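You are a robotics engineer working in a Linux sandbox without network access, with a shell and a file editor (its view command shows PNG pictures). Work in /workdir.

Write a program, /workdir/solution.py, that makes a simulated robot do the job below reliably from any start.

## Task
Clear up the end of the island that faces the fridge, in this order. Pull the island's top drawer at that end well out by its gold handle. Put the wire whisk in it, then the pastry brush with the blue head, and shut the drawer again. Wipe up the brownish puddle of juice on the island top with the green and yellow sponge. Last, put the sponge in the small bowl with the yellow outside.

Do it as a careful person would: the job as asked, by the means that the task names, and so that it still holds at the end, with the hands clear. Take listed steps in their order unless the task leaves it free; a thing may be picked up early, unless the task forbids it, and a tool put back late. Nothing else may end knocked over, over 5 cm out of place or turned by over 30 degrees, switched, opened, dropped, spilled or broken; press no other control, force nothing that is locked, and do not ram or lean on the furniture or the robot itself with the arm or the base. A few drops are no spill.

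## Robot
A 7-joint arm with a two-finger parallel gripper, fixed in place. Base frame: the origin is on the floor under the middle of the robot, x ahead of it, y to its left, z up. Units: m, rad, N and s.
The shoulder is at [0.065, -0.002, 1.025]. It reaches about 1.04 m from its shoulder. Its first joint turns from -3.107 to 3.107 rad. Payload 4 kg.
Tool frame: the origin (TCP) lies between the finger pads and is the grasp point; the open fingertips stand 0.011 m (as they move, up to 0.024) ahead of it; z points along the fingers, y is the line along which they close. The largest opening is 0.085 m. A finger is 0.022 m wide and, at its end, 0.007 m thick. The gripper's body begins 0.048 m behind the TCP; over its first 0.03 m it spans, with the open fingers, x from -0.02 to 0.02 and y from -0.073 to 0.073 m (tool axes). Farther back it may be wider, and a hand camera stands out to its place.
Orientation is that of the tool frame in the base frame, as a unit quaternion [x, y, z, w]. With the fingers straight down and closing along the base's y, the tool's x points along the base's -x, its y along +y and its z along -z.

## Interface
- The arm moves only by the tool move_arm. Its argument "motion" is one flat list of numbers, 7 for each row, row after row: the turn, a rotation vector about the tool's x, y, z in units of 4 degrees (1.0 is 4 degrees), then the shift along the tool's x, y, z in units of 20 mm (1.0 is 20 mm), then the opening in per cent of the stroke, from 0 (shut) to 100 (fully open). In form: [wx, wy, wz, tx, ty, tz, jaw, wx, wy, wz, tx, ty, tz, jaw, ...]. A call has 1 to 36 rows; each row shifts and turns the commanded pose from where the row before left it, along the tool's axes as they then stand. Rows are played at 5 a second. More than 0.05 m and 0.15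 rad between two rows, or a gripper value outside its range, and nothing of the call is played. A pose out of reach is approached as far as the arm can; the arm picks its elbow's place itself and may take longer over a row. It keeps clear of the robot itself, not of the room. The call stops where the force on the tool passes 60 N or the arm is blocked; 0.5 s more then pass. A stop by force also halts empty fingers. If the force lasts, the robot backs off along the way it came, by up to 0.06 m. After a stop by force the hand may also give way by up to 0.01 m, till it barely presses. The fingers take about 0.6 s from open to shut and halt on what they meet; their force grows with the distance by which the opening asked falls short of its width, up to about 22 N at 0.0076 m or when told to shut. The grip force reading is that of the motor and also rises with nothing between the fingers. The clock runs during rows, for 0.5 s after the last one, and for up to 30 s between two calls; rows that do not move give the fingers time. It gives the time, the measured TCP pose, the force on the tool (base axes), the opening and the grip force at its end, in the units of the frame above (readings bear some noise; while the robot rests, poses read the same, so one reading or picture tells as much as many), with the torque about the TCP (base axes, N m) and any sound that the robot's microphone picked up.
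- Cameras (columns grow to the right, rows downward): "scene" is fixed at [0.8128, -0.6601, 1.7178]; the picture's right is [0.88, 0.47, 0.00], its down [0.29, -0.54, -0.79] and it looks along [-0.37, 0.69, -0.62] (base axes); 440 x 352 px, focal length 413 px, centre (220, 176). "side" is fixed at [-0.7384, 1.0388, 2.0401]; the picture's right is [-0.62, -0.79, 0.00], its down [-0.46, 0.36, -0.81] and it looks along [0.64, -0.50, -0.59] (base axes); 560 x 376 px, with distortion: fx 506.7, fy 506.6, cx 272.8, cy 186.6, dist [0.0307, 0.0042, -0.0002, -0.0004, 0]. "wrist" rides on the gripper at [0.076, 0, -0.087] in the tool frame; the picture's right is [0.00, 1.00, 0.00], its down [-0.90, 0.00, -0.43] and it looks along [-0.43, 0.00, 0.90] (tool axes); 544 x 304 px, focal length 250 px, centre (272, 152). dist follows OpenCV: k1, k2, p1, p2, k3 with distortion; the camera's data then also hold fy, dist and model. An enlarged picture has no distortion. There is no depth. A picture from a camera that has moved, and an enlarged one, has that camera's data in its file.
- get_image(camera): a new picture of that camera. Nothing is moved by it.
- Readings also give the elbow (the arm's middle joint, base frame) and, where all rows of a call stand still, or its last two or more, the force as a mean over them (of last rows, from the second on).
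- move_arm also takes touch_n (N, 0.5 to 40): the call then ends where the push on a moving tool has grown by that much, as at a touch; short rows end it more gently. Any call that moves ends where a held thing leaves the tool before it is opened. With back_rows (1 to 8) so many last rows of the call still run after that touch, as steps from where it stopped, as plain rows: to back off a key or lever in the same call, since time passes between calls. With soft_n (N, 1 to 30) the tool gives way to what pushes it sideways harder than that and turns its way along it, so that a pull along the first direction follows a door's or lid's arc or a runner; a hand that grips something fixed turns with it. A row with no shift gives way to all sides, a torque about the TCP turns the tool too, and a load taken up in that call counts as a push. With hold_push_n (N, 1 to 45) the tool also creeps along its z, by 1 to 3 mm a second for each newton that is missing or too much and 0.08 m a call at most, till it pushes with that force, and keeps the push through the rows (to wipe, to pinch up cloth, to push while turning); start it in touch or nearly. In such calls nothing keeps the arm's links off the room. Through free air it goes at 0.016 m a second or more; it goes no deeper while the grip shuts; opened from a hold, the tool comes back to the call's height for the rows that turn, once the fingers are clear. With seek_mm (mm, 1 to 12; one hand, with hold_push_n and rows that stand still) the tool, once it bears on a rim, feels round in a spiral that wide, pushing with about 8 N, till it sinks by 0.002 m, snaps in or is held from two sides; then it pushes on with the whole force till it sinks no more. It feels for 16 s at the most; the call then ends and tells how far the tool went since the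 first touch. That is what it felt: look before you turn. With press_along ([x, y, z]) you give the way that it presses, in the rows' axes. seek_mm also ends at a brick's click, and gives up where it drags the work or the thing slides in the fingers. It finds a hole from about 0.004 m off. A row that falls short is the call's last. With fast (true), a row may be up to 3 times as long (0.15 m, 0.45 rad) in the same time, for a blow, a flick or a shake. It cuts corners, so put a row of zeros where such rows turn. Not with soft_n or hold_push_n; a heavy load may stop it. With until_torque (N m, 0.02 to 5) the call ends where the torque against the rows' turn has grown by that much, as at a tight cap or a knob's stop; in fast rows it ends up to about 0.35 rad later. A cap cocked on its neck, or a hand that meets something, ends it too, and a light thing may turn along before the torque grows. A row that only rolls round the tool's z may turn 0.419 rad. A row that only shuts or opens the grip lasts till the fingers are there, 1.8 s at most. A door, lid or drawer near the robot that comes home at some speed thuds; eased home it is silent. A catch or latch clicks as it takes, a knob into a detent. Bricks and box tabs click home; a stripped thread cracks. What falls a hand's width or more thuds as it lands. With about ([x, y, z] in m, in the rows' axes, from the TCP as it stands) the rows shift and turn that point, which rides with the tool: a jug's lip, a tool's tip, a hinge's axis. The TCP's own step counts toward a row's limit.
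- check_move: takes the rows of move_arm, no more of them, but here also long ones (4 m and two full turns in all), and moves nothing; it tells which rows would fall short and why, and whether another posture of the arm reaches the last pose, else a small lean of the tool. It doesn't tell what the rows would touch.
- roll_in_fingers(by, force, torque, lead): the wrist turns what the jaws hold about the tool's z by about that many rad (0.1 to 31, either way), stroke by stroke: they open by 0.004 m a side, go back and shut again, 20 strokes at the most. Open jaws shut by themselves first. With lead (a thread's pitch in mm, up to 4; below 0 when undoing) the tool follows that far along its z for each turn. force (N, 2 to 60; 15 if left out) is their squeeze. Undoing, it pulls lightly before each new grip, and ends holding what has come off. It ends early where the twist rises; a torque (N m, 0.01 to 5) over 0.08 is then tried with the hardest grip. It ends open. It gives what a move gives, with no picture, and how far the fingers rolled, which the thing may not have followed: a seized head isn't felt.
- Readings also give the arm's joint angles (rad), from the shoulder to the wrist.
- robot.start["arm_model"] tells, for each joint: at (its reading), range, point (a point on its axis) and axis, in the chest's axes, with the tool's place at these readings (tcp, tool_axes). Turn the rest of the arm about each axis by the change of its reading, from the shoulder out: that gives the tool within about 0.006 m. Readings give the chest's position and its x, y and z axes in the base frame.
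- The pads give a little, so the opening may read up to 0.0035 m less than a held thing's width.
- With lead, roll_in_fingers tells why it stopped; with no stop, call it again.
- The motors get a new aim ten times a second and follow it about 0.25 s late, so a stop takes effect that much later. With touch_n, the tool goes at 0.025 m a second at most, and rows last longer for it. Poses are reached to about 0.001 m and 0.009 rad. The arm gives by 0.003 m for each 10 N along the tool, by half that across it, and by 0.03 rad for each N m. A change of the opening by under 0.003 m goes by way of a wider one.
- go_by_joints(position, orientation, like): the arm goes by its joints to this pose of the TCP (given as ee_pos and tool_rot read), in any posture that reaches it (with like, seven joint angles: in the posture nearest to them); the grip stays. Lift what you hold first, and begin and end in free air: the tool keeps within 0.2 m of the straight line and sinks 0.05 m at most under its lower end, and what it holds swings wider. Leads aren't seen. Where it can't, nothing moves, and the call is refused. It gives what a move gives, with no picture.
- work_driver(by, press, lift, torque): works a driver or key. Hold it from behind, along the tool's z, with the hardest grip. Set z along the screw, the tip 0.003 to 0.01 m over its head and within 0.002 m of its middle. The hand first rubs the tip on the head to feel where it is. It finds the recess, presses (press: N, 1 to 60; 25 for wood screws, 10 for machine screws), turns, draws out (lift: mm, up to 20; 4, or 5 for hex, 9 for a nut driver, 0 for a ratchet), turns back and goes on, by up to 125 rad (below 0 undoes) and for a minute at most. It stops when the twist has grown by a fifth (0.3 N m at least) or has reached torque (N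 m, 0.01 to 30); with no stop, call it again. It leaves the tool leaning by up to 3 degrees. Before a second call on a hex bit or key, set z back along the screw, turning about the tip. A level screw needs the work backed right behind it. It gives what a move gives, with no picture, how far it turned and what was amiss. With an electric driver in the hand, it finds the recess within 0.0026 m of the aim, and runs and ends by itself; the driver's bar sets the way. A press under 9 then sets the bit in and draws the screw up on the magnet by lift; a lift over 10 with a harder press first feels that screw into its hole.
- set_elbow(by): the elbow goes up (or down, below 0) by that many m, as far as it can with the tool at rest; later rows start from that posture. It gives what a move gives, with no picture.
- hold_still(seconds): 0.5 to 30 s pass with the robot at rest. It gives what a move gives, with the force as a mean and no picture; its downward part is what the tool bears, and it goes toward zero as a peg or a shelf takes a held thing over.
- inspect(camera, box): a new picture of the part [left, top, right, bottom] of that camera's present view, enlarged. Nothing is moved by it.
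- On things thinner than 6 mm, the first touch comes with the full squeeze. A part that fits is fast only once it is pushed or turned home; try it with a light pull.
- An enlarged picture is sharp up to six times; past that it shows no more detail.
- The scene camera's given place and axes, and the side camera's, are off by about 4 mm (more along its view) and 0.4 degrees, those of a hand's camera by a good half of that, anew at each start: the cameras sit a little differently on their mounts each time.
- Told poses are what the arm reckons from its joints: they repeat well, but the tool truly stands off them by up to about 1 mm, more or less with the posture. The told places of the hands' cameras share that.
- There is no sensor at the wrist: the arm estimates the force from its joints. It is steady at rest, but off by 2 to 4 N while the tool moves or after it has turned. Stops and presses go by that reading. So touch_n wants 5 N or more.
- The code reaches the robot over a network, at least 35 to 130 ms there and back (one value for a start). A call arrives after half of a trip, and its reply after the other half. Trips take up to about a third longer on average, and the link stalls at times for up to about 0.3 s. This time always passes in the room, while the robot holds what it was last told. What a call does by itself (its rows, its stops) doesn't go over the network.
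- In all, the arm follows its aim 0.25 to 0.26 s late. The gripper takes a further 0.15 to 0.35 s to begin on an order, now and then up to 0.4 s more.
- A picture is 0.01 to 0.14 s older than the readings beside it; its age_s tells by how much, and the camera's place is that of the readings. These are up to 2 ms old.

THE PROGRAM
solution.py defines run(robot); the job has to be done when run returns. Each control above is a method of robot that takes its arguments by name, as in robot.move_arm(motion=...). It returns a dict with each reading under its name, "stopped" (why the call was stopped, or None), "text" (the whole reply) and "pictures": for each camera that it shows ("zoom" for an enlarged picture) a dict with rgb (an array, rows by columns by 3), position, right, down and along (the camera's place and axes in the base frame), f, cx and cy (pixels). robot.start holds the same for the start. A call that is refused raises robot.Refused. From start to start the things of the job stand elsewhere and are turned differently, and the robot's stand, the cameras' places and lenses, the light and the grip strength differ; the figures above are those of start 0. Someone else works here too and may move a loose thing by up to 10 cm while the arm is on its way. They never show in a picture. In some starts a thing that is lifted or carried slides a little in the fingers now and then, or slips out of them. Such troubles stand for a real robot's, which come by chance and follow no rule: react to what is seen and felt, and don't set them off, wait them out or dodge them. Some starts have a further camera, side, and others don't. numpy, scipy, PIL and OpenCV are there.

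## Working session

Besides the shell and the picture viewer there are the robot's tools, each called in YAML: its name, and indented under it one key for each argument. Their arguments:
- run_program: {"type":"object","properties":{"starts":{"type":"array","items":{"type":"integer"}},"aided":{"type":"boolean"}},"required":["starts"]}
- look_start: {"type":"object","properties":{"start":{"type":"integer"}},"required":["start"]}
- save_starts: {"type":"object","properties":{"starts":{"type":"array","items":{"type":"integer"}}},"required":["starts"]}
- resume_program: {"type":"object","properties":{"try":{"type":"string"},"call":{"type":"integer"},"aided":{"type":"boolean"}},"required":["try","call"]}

Start 0 reads:
time_s: 0.0
ee_pos: [0.1802, 0.3299, 1.1738]
tool_rot: [0.001, 1.0, -0.001, 0.0]
ft_force: [0.0, 0.0, 0.0]
moment: [0.0, 0.0, 0.0]
gripper_width: 0.0851
grip_force: 0.0
joint angles: [1.223, 0.094, 0.005, 1.351, 0.0, 1.698, 1.922]
elbow: [0.0781, 0.0352, 1.444]
chest position: [-0.0, 0.0, 1.0247]
chest axes: [[1.0, 0.0, 0.0], [0.0, 1.0, 0.0], [0.0, 0.0, 1.0]]
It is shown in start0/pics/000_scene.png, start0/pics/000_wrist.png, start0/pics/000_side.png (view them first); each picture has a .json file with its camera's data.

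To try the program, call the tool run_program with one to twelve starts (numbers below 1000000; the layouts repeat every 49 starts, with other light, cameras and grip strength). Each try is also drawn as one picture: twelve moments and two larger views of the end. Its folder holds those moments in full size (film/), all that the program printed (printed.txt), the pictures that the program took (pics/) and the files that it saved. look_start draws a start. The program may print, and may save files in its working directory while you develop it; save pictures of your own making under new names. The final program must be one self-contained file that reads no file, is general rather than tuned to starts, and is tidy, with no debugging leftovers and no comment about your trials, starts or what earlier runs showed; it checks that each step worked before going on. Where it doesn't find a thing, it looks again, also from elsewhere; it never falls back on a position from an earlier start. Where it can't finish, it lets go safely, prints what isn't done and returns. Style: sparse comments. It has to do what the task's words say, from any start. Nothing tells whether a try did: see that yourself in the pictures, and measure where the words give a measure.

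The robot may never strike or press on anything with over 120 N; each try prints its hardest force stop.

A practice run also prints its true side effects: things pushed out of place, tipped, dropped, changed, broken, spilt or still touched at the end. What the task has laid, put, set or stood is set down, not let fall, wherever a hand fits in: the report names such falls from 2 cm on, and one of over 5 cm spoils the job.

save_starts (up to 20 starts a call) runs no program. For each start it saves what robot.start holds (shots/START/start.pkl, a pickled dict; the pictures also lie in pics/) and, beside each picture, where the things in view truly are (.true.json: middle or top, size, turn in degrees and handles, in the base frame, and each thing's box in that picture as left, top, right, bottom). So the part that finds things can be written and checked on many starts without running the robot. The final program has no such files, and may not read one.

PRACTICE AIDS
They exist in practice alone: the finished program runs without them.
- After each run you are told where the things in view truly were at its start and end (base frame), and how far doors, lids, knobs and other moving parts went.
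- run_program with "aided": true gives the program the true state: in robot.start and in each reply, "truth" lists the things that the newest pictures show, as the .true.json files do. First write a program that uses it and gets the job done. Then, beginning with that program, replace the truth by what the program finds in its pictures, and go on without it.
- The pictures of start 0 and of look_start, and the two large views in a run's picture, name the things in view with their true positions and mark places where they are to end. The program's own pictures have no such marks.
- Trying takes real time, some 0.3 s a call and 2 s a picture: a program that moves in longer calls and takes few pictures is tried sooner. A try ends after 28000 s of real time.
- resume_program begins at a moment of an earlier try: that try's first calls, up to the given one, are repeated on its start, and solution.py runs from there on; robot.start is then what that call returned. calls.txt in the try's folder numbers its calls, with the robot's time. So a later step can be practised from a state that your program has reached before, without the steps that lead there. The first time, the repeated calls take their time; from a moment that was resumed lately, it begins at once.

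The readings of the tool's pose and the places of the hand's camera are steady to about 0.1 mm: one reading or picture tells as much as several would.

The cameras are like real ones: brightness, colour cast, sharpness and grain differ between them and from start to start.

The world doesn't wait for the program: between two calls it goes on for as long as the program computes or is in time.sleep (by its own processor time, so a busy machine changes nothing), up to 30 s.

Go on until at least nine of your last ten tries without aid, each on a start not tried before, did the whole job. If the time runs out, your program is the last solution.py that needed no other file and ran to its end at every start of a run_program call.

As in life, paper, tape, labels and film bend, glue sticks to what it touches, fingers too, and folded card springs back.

```bash
cd /workdir; ls -laR . | head -50; cat start0/pics/*.json; nproc; python3 -c "import cv2, scipy, numpy; print(cv2.__version__, scipy.__version__, numpy.__version__)"
```

```text
.:
total 16
drwxr-xr-x  4 agent agent 4096 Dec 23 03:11 .
drwxr-xr-x 22 root  root  4096 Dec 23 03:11 ..
drwxr-xr-x  2 agent agent 4096 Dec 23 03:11 pics
drwxr-xr-x  3 agent agent 4096 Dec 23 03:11 start0

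./pics:
total 8
drwxr-xr-x 2 agent agent 4096 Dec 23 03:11 .
drwxr-xr-x 4 agent agent 4096 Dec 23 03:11 ..

./start0:
total 12
drwxr-xr-x 3 agent agent 4096 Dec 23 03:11 .
drwxr-xr-x 4 agent agent 4096 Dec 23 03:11 ..
drwxr-xr-x 2 agent agent 4096 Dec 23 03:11 pics

./start0/pics:
total 904
drwxr-xr-x 2 agent agent   4096 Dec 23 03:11 .
drwxr-xr-x 3 agent agent   4096 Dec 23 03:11 ..
-rw-r--r-- 1 agent agent    198 Jan  1  1970 000_scene.json
-rw-r--r-- 1 agent agent 283363 Jan  1  1970 000_scene.png
-rw-r--r-- 1 agent agent    278 Jan  1  1970 000_side.json
-rw-r--r-- 1 agent agent 332870 Jan  1  1970 000_side.png
-rw-r--r-- 1 agent agent    194 Jan  1  1970 000_wrist.json
-rw-r--r-- 1 agent agent 281601 Jan  1  1970 000_wrist.png
{"position": [0.8128, -0.6601, 1.7178], "right": [0.8802, 0.4746, 0.0], "down": [0.2925, -0.5424, -0.7876], "along": [-0.3738, 0.6932, -0.6162], "f": 412.7, "cx": 220.0, "cy": 176.0, "age_s": 0.077}{"position": [-0.7384, 1.0388, 2.0401], "right": [-0.6185, -0.7858, 0.0], "down": [-0.461, 0.3629, -0.8098], "along": [0.6363, -0.5009, -0.5867], "f": 506.7, "cx": 272.8, "cy": 186.6, "fy": 506.6, "dist": [0.0307, 0.0042, -0.0002, -0.0004, 0], "model": "radial", "age_s": 0.073}{"position": [0.1045, 0.3302, 1.2604], "right": [0.0023, 1.0, -0.0031], "down": [0.903, -0.0008, 0.4296], "along": [0.4296, -0.0038, -0.903], "f": 250.1, "cx": 272.0, "cy": 152.0, "age_s": 0.08}2
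4.12.0 1.16.1 2.3.5
```

View /workdir/start0/pics/000_scene.png

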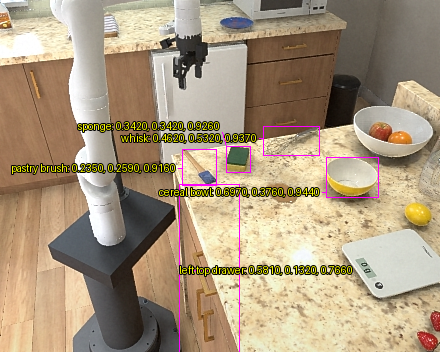

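View /workdir/start0/pics/000_wrist.png

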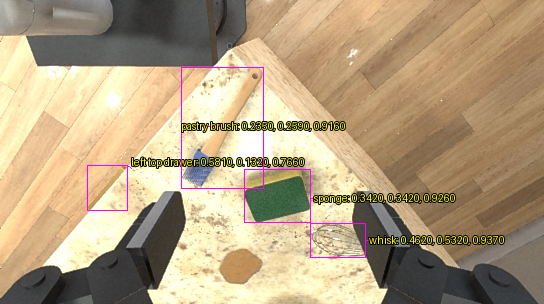

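View /workdir/start0/pics/000_side.png

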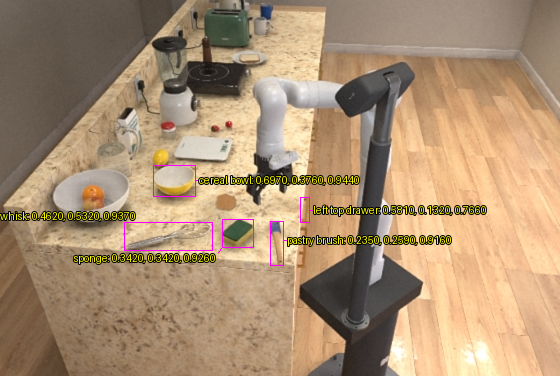

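save_starts:
  starts: [0,1,2,3,4,5,6,7,8,9,10,11,12,13,14,15,16,17,18,19]

```text
shots/0: start.pkl, pics/000_scene.true.json, pics/000_wrist.true.json, pics/000_side.true.json
shots/1: start.pkl, pics/000_scene.true.json, pics/000_wrist.true.json, pics/000_side.true.json
shots/2: start.pkl, pics/000_scene.true.json, pics/000_wrist.true.json, pics/000_side.true.json
shots/3: start.pkl, pics/000_scene.true.json, pics/000_wrist.true.json, pics/000_side.true.json
shots/4: start.pkl, pics/000_scene.true.json, pics/000_wrist.true.json, pics/000_side.true.json
shots/5: start.pkl, pics/000_scene.true.json, pics/000_wrist.true.json, pics/000_side.true.json
shots/6: start.pkl, pics/000_scene.true.json, pics/000_wrist.true.json, pics/000_side.true.json
shots/7: start.pkl, pics/000_scene.true.json, pics/000_wrist.true.json, pics/000_side.true.json
shots/8: start.pkl, pics/000_scene.true.json, pics/000_wrist.true.json, pics/000_side.true.json
shots/9: start.pkl, pics/000_scene.true.json, pics/000_wrist.true.json, pics/000_side.true.json
shots/10: start.pkl, pics/000_scene.true.json, pics/000_wrist.true.json, pics/000_side.true.json
shots/11: start.pkl, pics/000_scene.true.json, pics/000_wrist.true.json, pics/000_side.true.json
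shots/12: start.pkl, pics/000_scene.true.json, pics/000_wrist.true.json, pics/000_side.true.json
shots/13: start.pkl, pics/000_scene.true.json, pics/000_wrist.true.json, pics/000_side.true.json
shots/14: start.pkl, pics/000_scene.true.json, pics/000_wrist.true.json, pics/000_side.true.json
shots/15: start.pkl, pics/000_scene.true.json, pics/000_wrist.true.json, pics/000_side.true.json
shots/16: start.pkl, pics/000_scene.true.json, pics/000_wrist.true.json, pics/000_side.true.json
shots/17: start.pkl, pics/000_scene.true.json, pics/000_wrist.true.json, pics/000_side.true.json
shots/18: start.pkl, pics/000_scene.true.json, pics/000_wrist.true.json, pics/000_side.true.json
shots/19: start.pkl, pics/000_scene.true.json, pics/000_wrist.true.json, pics/000_side.true.json
```

```bash
cd /workdir; ls shots/0 shots/0/pics; for f in shots/0/pics/*.true.json; do echo $f; cat $f; echo; done; python3 -c "
import pickle
s=pickle.load(open('shots/0/start.pkl','rb'))
for k,v in s.items():
    if k=='pictures':
        for c,p in v.items(): print(c,{a:(b if a!='rgb' else (b.shape,b.dtype)) for a,b in p.items()})
    else: print(k,repr(v))
"
```

```text
shots/0:
pics
start.pkl

shots/0/pics:
000_scene.json
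000_scene.png
000_scene.true.json
000_side.json
000_side.png
000_side.true.json
000_wrist.json
000_wrist.png
000_wrist.true.json
shots/0/pics/000_scene.true.json
{"time_s": 0.0, "things": [{"name": "left top drawer", "centre": [0.581, 0.132, 0.766], "handles": [[0.415, -0.034, 0.795]], "moves": "slides", "axis": [-0.71, -0.71, 0.0], "now": 0.0, "shut_open": [0.0, 0.46], "box": [179, 184, 239, 352]}, {"name": "whisk", "centre": [0.462, 0.532, 0.937], "size": [0.289, 0.056, 0.053], "yaw": -112.0, "tilt": 0, "foot_top_z": [0.91, 0.963], "handles": [[0.49, 0.607, 0.924]], "box": [263, 126, 319, 155]}, {"name": "pastry brush", "centre": [0.235, 0.259, 0.916], "size": [0.206, 0.036, 0.011], "yaw": -33.0, "tilt": 0, "foot_top_z": [0.91, 0.921], "handles": [[0.202, 0.28, 0.915]], "box": [182, 149, 216, 185]}, {"name": "sponge", "centre": [0.342, 0.342, 0.926], "corners": [[0.358, 0.394, 0.913], [0.301, 0.376, 0.927], [0.327, 0.291, 0.939], [0.384, 0.308, 0.913]], "top_z": 0.942, "box": [226, 146, 250, 172]}, {"name": "cereal bowl", "centre": [0.697, 0.376, 0.944], "size": [0.15, 0.148, 0.068], "yaw": 57.0, "tilt": 0, "foot_top_z": [0.91, 0.978], "box": [326, 157, 378, 197]}]}
shots/0/pics/000_side.true.json
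{"time_s": 0.0, "things": [{"name": "left top drawer", "centre": [0.581, 0.132, 0.766], "handles": [[0.415, -0.034, 0.795]], "moves": "slides", "axis": [-0.71, -0.71, 0.0], "now": 0.0, "shut_open": [0.0, 0.46], "box": [300, 197, 309, 222]}, {"name": "whisk", "centre": [0.462, 0.532, 0.937], "size": [0.289, 0.056, 0.053], "yaw": -112.0, "tilt": 0, "foot_top_z": [0.91, 0.963], "handles": [[0.49, 0.607, 0.924]], "box": [124, 222, 212, 250]}, {"name": "pastry brush", "centre": [0.235, 0.259, 0.916], "size": [0.206, 0.036, 0.011], "yaw": -33.0, "tilt": 0, "foot_top_z": [0.91, 0.921], "handles": [[0.202, 0.28, 0.915]], "box": [270, 221, 283, 265]}, {"name": "sponge", "centre": [0.342, 0.342, 0.926], "corners": [[0.358, 0.394, 0.913], [0.301, 0.376, 0.927], [0.327, 0.291, 0.939], [0.384, 0.308, 0.913]], "top_z": 0.942, "box": [222, 219, 253, 247]}, {"name": "cereal bowl", "centre": [0.697, 0.376, 0.944], "size": [0.15, 0.148, 0.068], "yaw": 57.0, "tilt": 0, "foot_top_z": [0.91, 0.978], "box": [153, 165, 195, 196]}]}
shots/0/pics/000_wrist.true.json
{"time_s": 0.0, "things": [{"name": "left top drawer", "centre": [0.581, 0.132, 0.766], "handles": [[0.415, -0.034, 0.795]], "moves": "slides", "axis": [-0.71, -0.71, 0.0], "now": 0.0, "shut_open": [0.0, 0.46], "box": [87, 165, 127, 210]}, {"name": "whisk", "centre": [0.462, 0.532, 0.937], "size": [0.289, 0.056, 0.053], "yaw": -112.0, "tilt": 0, "foot_top_z": [0.91, 0.963], "handles": [[0.49, 0.607, 0.924]], "box": [310, 223, 365, 257]}, {"name": "pastry brush", "centre": [0.235, 0.259, 0.916], "size": [0.206, 0.036, 0.011], "yaw": -33.0, "tilt": 0, "foot_top_z": [0.91, 0.921], "handles": [[0.202, 0.28, 0.915]], "box": [181, 67, 263, 188]}, {"name": "sponge", "centre": [0.342, 0.342, 0.926], "corners": [[0.358, 0.394, 0.913], [0.301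, 0.376, 0.927], [0.327, 0.291, 0.939], [0.384, 0.308, 0.913]], "top_z": 0.942, "box": [244, 169, 310, 222]}, {"name": "cereal bowl", "centre": [0.697, 0.376, 0.944], "size": [0.15, 0.148, 0.068], "yaw": 57.0, "tilt": 0, "foot_top_z": [0.91, 0.978]}]}
stopped None
text 'time_s: 0.0\nee_pos: [0.1802, 0.3299, 1.1738]\ntool_rot: [0.001, 1.0, -0.001, 0.0]\nft_force: [0.0, 0.0, 0.0]\nmoment: [0.0, 0.0, 0.0]\ngripper_width: 0.0851\ngrip_force: 0.0\njoint angles: [1.223, 0.094, 0.005, 1.351, 0.0, 1.698, 1.922]\nelbow: [0.0781, 0.0352, 1.444]\nchest position: [-0.0, 0.0, 1.0247]\nchest axes: [[1.0, 0.0, 0.0], [0.0, 1.0, 0.0], [0.0, 0.0, 1.0]]'
time_s 0.0
ee_pos [0.1802, 0.3299, 1.1738]
tool_rot [0.001, 1.0, -0.001, 0.0]
ft_force [0.0, 0.0, 0.0]
moment [0.0, 0.0, 0.0]
gripper_width 0.0851
grip_force 0.0
joint angles [1.223, 0.094, 0.005, 1.351, 0.0, 1.698, 1.922]
elbow [0.0781, 0.0352, 1.444]
chest position [-0.0, 0.0, 1.0247]
chest axes [[1.0, 0.0, 0.0], [0.0, 1.0, 0.0], [0.0, 0.0, 1.0]]
scene {'position': array([ 0.8128, -0.6601,  1.7178]), 'right': array([0.8802, 0.4746, 0.    ]), 'down': array([ 0.2925, -0.5424, -0.7876]), 'along': array([-0.3738,  0.6932, -0.6162]), 'f': 412.7, 'cx': 220.0, 'cy': 176.0, 'age_s': 0.077, 'rgb': ((352, 440, 3), dtype('uint8'))}
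wrist {'position': array([0.1045, 0.3302, 1.2604]), 'right': array([ 0.0023,  1.    , -0.0031]), 'down': array([ 9.030e-01, -8.000e-04,  4.296e-01]), 'along': array([ 0.4296, -0.0038, -0.903 ]), 'f': 250.1, 'cx': 272.0, 'cy': 152.0, 'age_s': 0.08, 'rgb': ((304, 544, 3), dtype('uint8'))}
side {'position': array([-0.7384,  1.0388,  2.0401]), 'right': array([-0.6185, -0.7858,  0.    ]), 'down': array([-0.461 ,  0.3629, -0.8098]), 'along': array([ 0.6363, -0.5009, -0.5867]), 'f': 506.7, 'cx': 272.8, 'cy': 186.6, 'fy': 506.6, 'dist': array([ 0.0307,  0.0042, -0.0002, -0.0004,  0.    ]), 'model': 'radial', 'age_s': 0.073, 'rgb': ((376, 560, 3), dtype('uint8'))}
arm_model {'at': [1.22313, 0.09372, 0.00576, 1.35123, -0.00017, 1.69751, 1.92248], 'range': [[-3.05433, 3.05433], [-2.19911, 2.19911], [-3.05433, 3.05433], [0.03491, 2.53073], [-3.05433, 3.05433], [-2.04204, 2.04204], [-3.05433, 3.05433]], 'point': [[0.06, 0.0, -0.1284], [0.0651, -0.0018, 0.0], [0.0778, 0.0145, 0.2095], [0.0785, 0.0352, 0.4189], [0.144, 0.2315, 0.4451], [0.1802, 0.3301, 0.4584], [0.1801, 0.33, 0.2909]], 'axis': [[0.0, 0.0, 1.0], [-0.9402, 0.3407, 0.0], [-0.0319, -0.088, -0.9956], [-0.9382, 0.346, -0.0005], [-0.3432, -0.9308, -0.1255], [-0.9382, 0.346, -0.0004], [0.0, 0.001, 1.0]], 'slides': [False, False, False, False, False, False, False], 'tcp': [0.1801, 0.3299, 0.1489], 'tool_axes': [[-1.0, 0.0017, 0.0], [0.0017, 1.0, -0.001], [0.0, -0.001, -1.0]]}
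```

```bash
cd /workdir; mkdir -p dev; cat > dev/mont.py <<'E'
import pickle,sys,cv2,numpy as np
cam=sys.argv[1]; ids=list(range(int(sys.argv[2]),int(sys.argv[3]))); nc=int(sys.argv[4])
ims=[]
for i in ids:
    s=pickle.load(open(f'shots/{i}/start.pkl','rb'))
    if cam not in s['pictures']: print('none',i); continue
    im=np.ascontiguousarray(s['pictures'][cam]['rgb'][:,:,::-1])
    cv2.putText(im,str(i),(5,20),0,0.7,(0,0,255),2); ims.append(im)
h=max(i.shape[0] for i in ims); w=max(i.shape[1] for i in ims)
nr=(len(ims)+nc-1)//nc
M=np.zeros((nr*h,nc*w,3),np.uint8)
for k,im in enumerate(ims): M[k//nc*h:k//nc*h+im.shape[0],k%nc*w:k%nc*w+im.shape[1]]=im
cv2.imwrite(f'dev/m_{cam}.png',M)
E
python3 dev/mont.py scene 0 20 4; python3 dev/mont.py wrist 0 20 4; python3 dev/mont.py side 0 12 3
```

```text
(no output)
```

View /workdir/dev/m_scene.png

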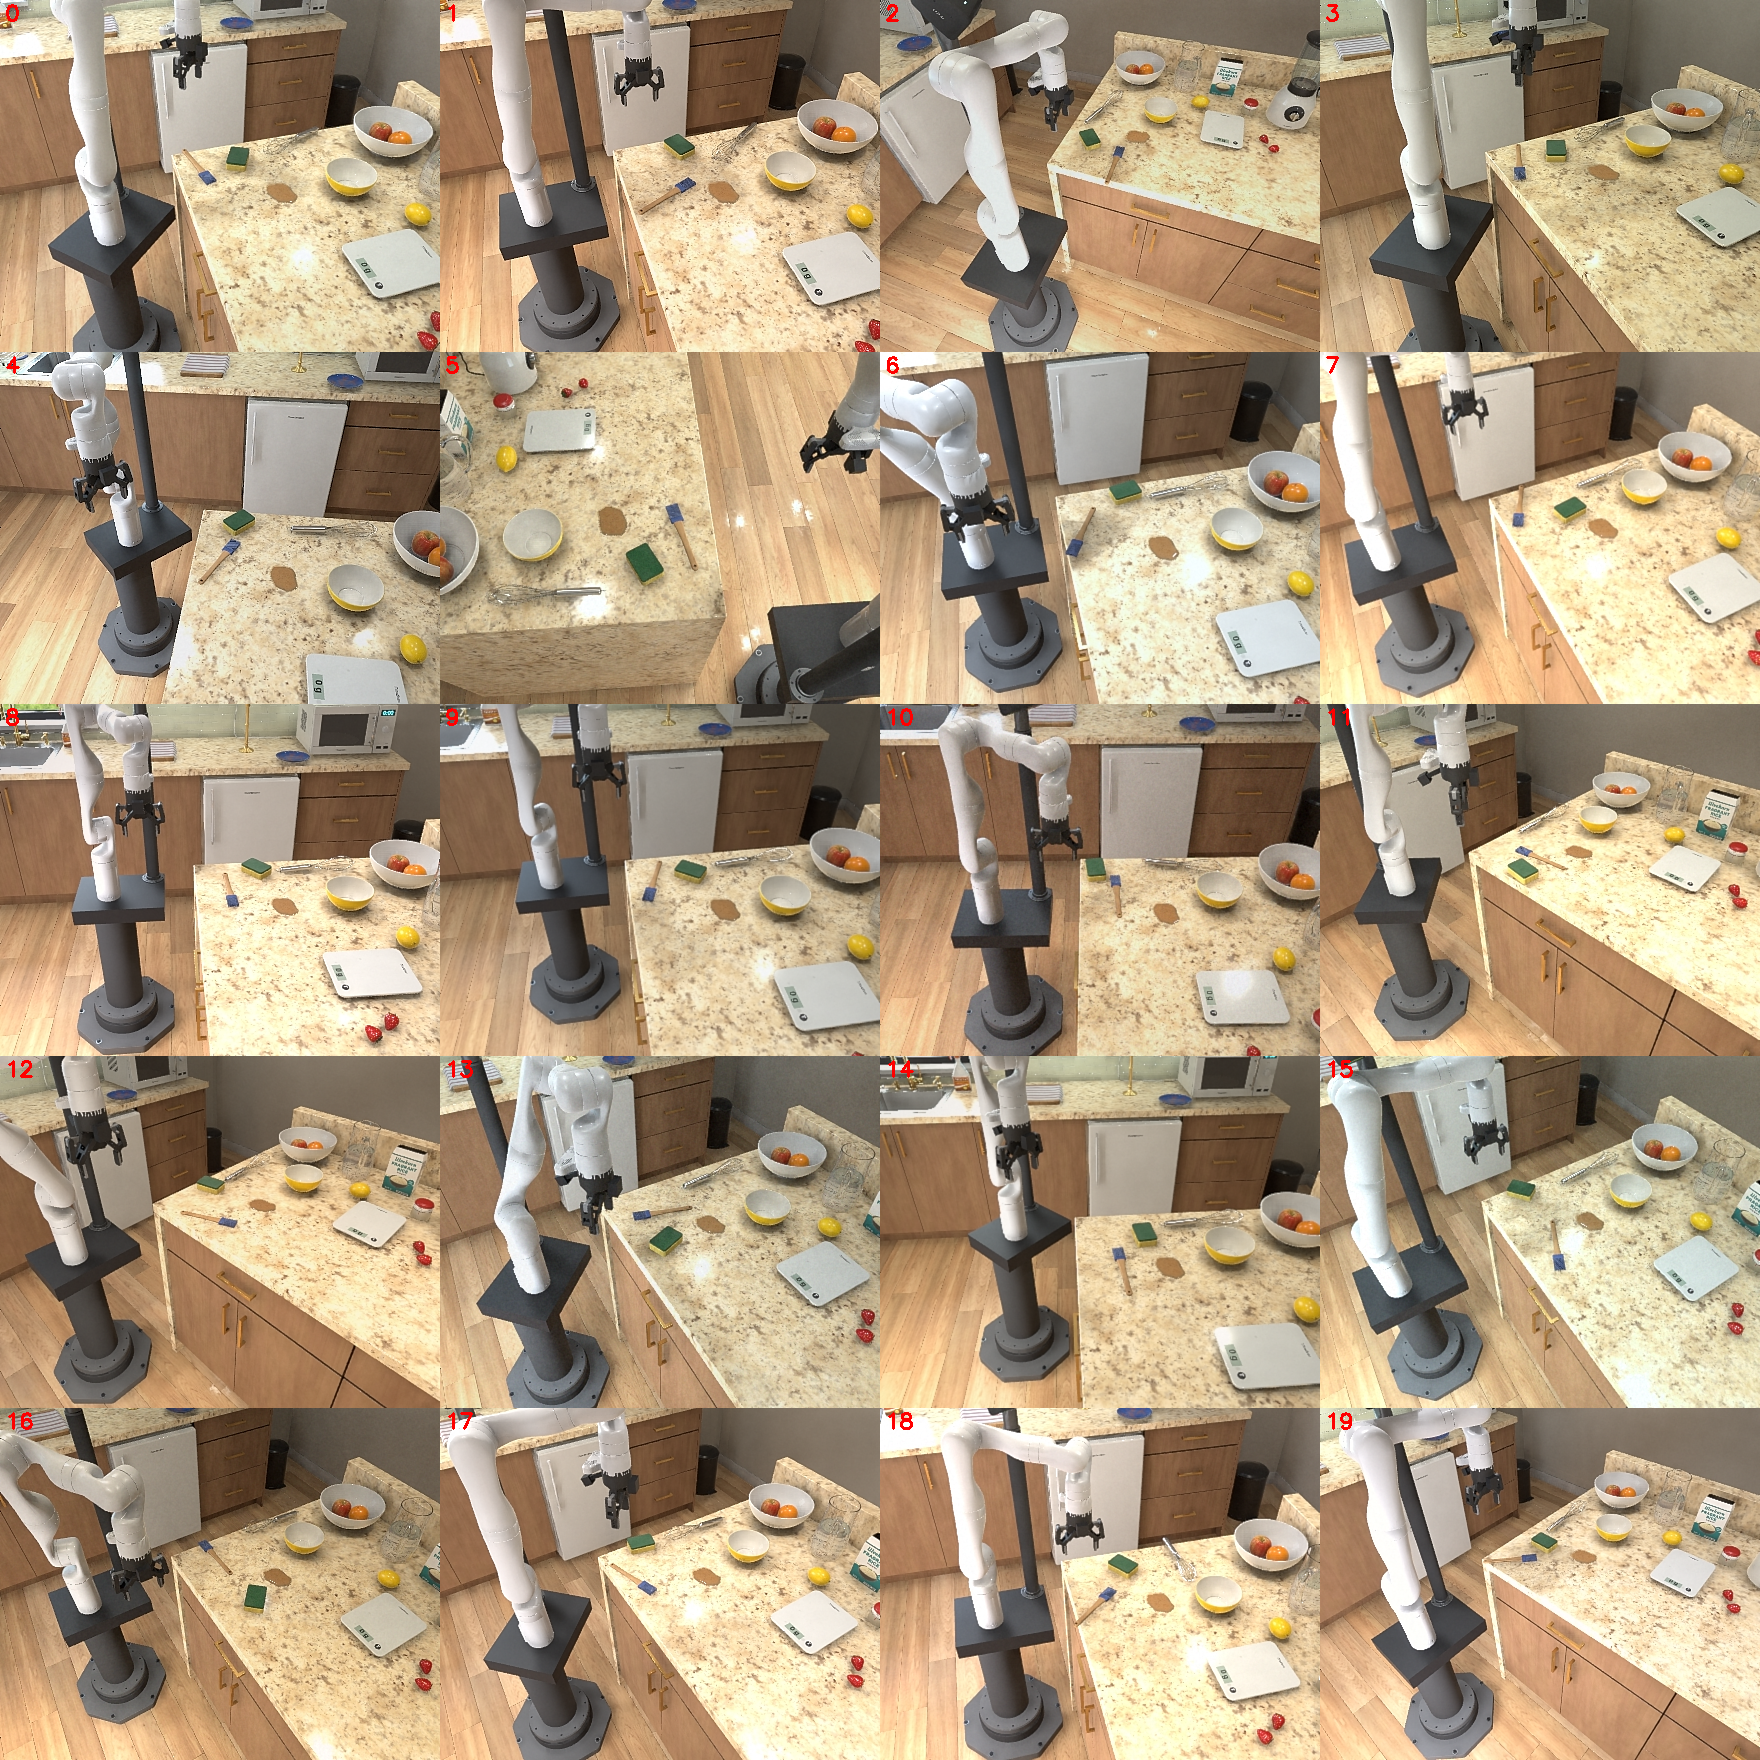

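View /workdir/dev/m_wrist.png

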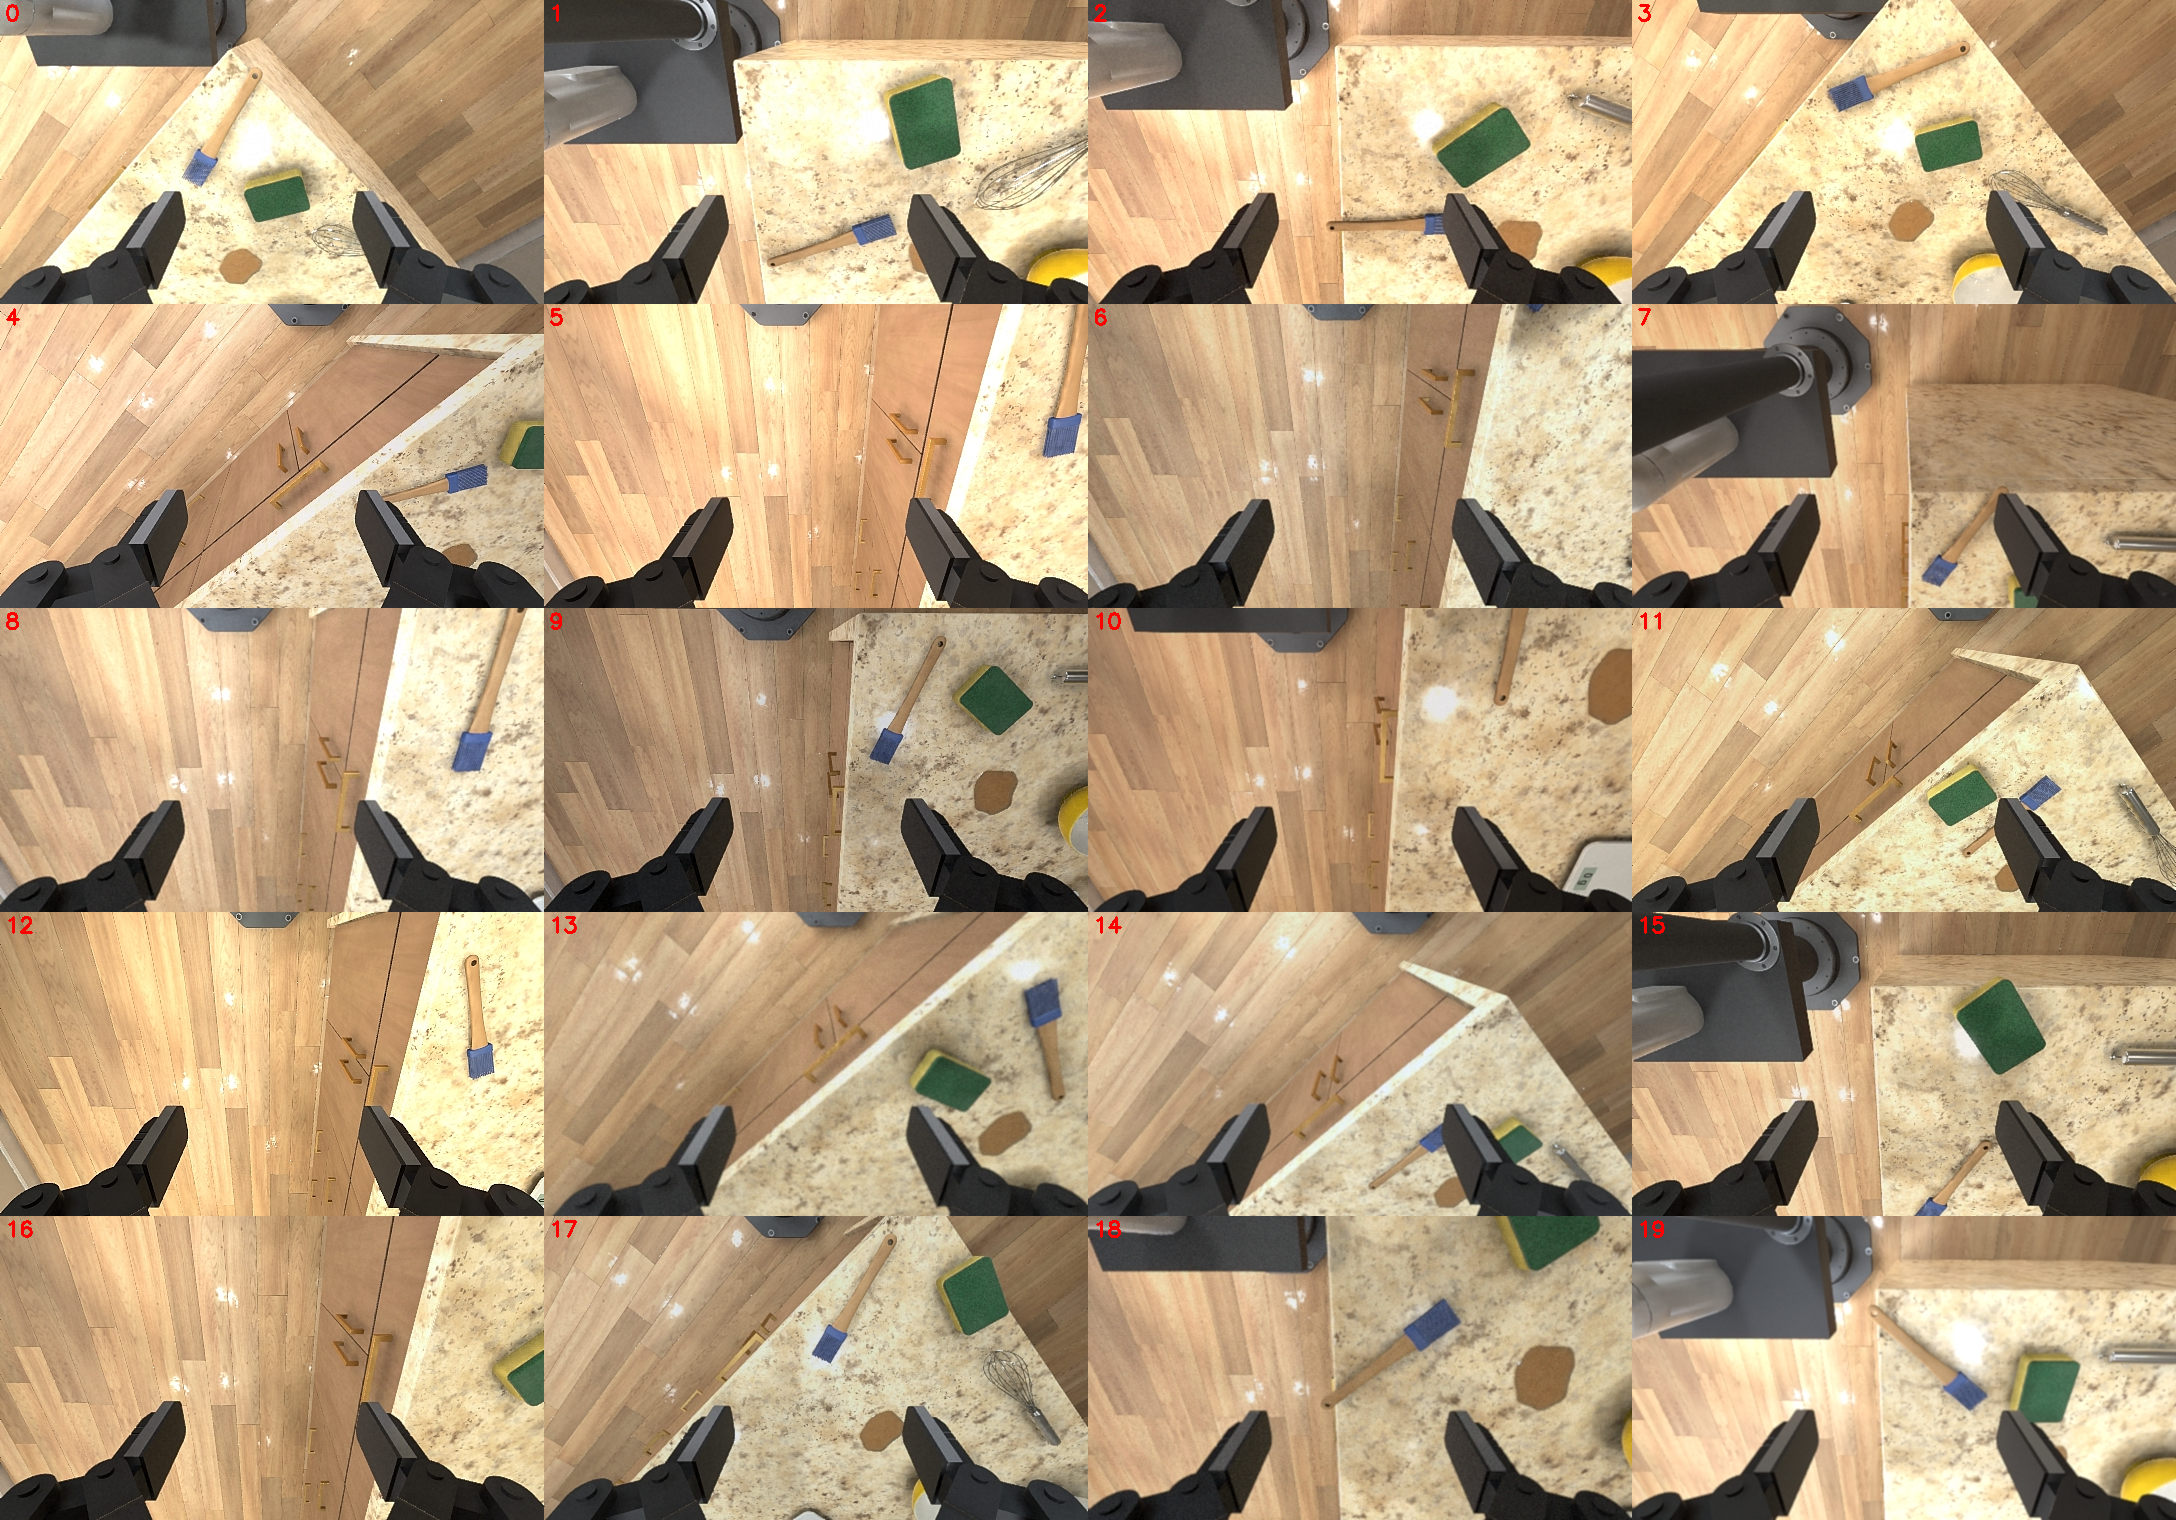

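View /workdir/dev/m_side.png

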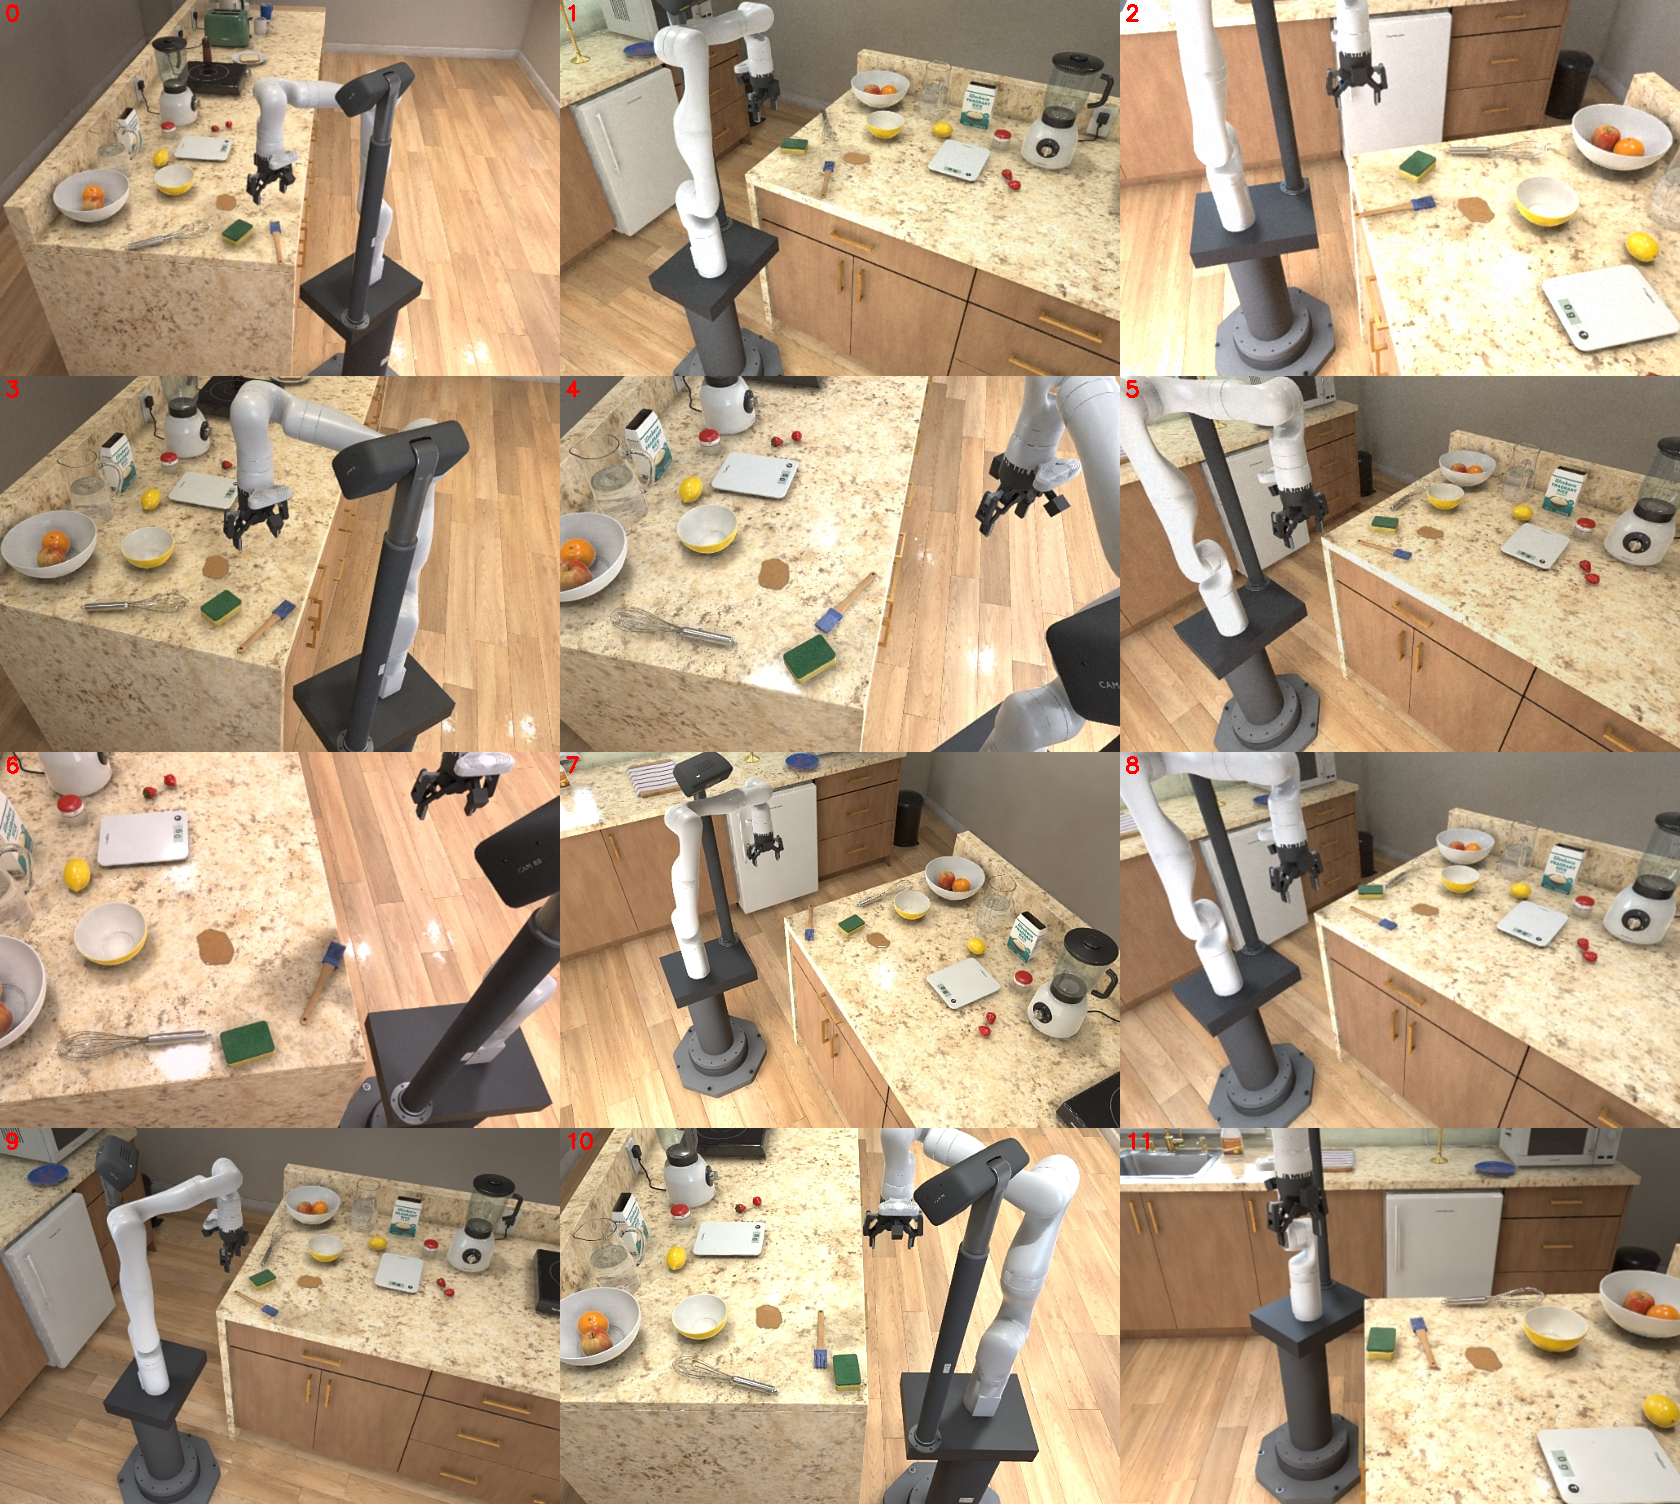

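save_starts:
  starts: [20,21,22,23,24,25,26,27,28,29,30,31,32,33,34,35,36,37,38,39]

```text
shots/20: start.pkl, pics/000_scene.true.json, pics/000_wrist.true.json, pics/000_side.true.json
shots/21: start.pkl, pics/000_scene.true.json, pics/000_wrist.true.json, pics/000_side.true.json
shots/22: start.pkl, pics/000_scene.true.json, pics/000_wrist.true.json, pics/000_side.true.json
shots/23: start.pkl, pics/000_scene.true.json, pics/000_wrist.true.json, pics/000_side.true.json
shots/24: start.pkl, pics/000_scene.true.json, pics/000_wrist.true.json, pics/000_side.true.json
shots/25: start.pkl, pics/000_scene.true.json, pics/000_wrist.true.json, pics/000_side.true.json
shots/26: start.pkl, pics/000_scene.true.json, pics/000_wrist.true.json, pics/000_side.true.json
shots/27: start.pkl, pics/000_scene.true.json, pics/000_wrist.true.json, pics/000_side.true.json
shots/28: start.pkl, pics/000_scene.true.json, pics/000_wrist.true.json, pics/000_side.true.json
shots/29: start.pkl, pics/000_scene.true.json, pics/000_wrist.true.json, pics/000_side.true.json
shots/30: start.pkl, pics/000_scene.true.json, pics/000_wrist.true.json, pics/000_side.true.json
shots/31: start.pkl, pics/000_scene.true.json, pics/000_wrist.true.json, pics/000_side.true.json
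shots/32: start.pkl, pics/000_scene.true.json, pics/000_wrist.true.json, pics/000_side.true.json
shots/33: start.pkl, pics/000_scene.true.json, pics/000_wrist.true.json, pics/000_side.true.json
shots/34: start.pkl, pics/000_scene.true.json, pics/000_wrist.true.json, pics/000_side.true.json
shots/35: start.pkl, pics/000_scene.true.json, pics/000_wrist.true.json, pics/000_side.true.json
shots/36: start.pkl, pics/000_scene.true.json, pics/000_wrist.true.json, pics/000_side.true.json
shots/37: start.pkl, pics/000_scene.true.json, pics/000_wrist.true.json, pics/000_side.true.json
shots/38: start.pkl, pics/000_scene.true.json, pics/000_wrist.true.json, pics/000_side.true.json
shots/39: start.pkl, pics/000_scene.true.json, pics/000_wrist.true.json, pics/000_side.true.json
```

save_starts:
  starts: [40,41,42,43,44,45,46,47,48,49,50,51,52,53,54,55,56,57,58,59]

```text
shots/40: start.pkl, pics/000_scene.true.json, pics/000_wrist.true.json, pics/000_side.true.json
shots/41: start.pkl, pics/000_scene.true.json, pics/000_wrist.true.json, pics/000_side.true.json
shots/42: start.pkl, pics/000_scene.true.json, pics/000_wrist.true.json, pics/000_side.true.json
shots/43: start.pkl, pics/000_scene.true.json, pics/000_wrist.true.json, pics/000_side.true.json
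shots/44: start.pkl, pics/000_scene.true.json, pics/000_wrist.true.json, pics/000_side.true.json
shots/45: start.pkl, pics/000_scene.true.json, pics/000_wrist.true.json, pics/000_side.true.json
shots/46: start.pkl, pics/000_scene.true.json, pics/000_wrist.true.json, pics/000_side.true.json
shots/47: start.pkl, pics/000_scene.true.json, pics/000_wrist.true.json, pics/000_side.true.json
shots/48: start.pkl, pics/000_scene.true.json, pics/000_wrist.true.json, pics/000_side.true.json
shots/49: start.pkl, pics/000_scene.true.json, pics/000_wrist.true.json, pics/000_side.true.json
shots/50: start.pkl, pics/000_scene.true.json, pics/000_wrist.true.json, pics/000_side.true.json
shots/51: start.pkl, pics/000_scene.true.json, pics/000_wrist.true.json, pics/000_side.true.json
shots/52: start.pkl, pics/000_scene.true.json, pics/000_wrist.true.json, pics/000_side.true.json
shots/53: start.pkl, pics/000_scene.true.json, pics/000_wrist.true.json, pics/000_side.true.json
shots/54: start.pkl, pics/000_scene.true.json, pics/000_wrist.true.json, pics/000_side.true.json
shots/55: start.pkl, pics/000_scene.true.json, pics/000_wrist.true.json, pics/000_side.true.json
shots/56: start.pkl, pics/000_scene.true.json, pics/000_wrist.true.json, pics/000_side.true.json
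shots/57: start.pkl, pics/000_scene.true.json, pics/000_wrist.true.json, pics/000_side.true.json
shots/58: start.pkl, pics/000_scene.true.json, pics/000_wrist.true.json, pics/000_side.true.json
shots/59: start.pkl, pics/000_scene.true.json, pics/000_wrist.true.json, pics/000_side.true.json
```

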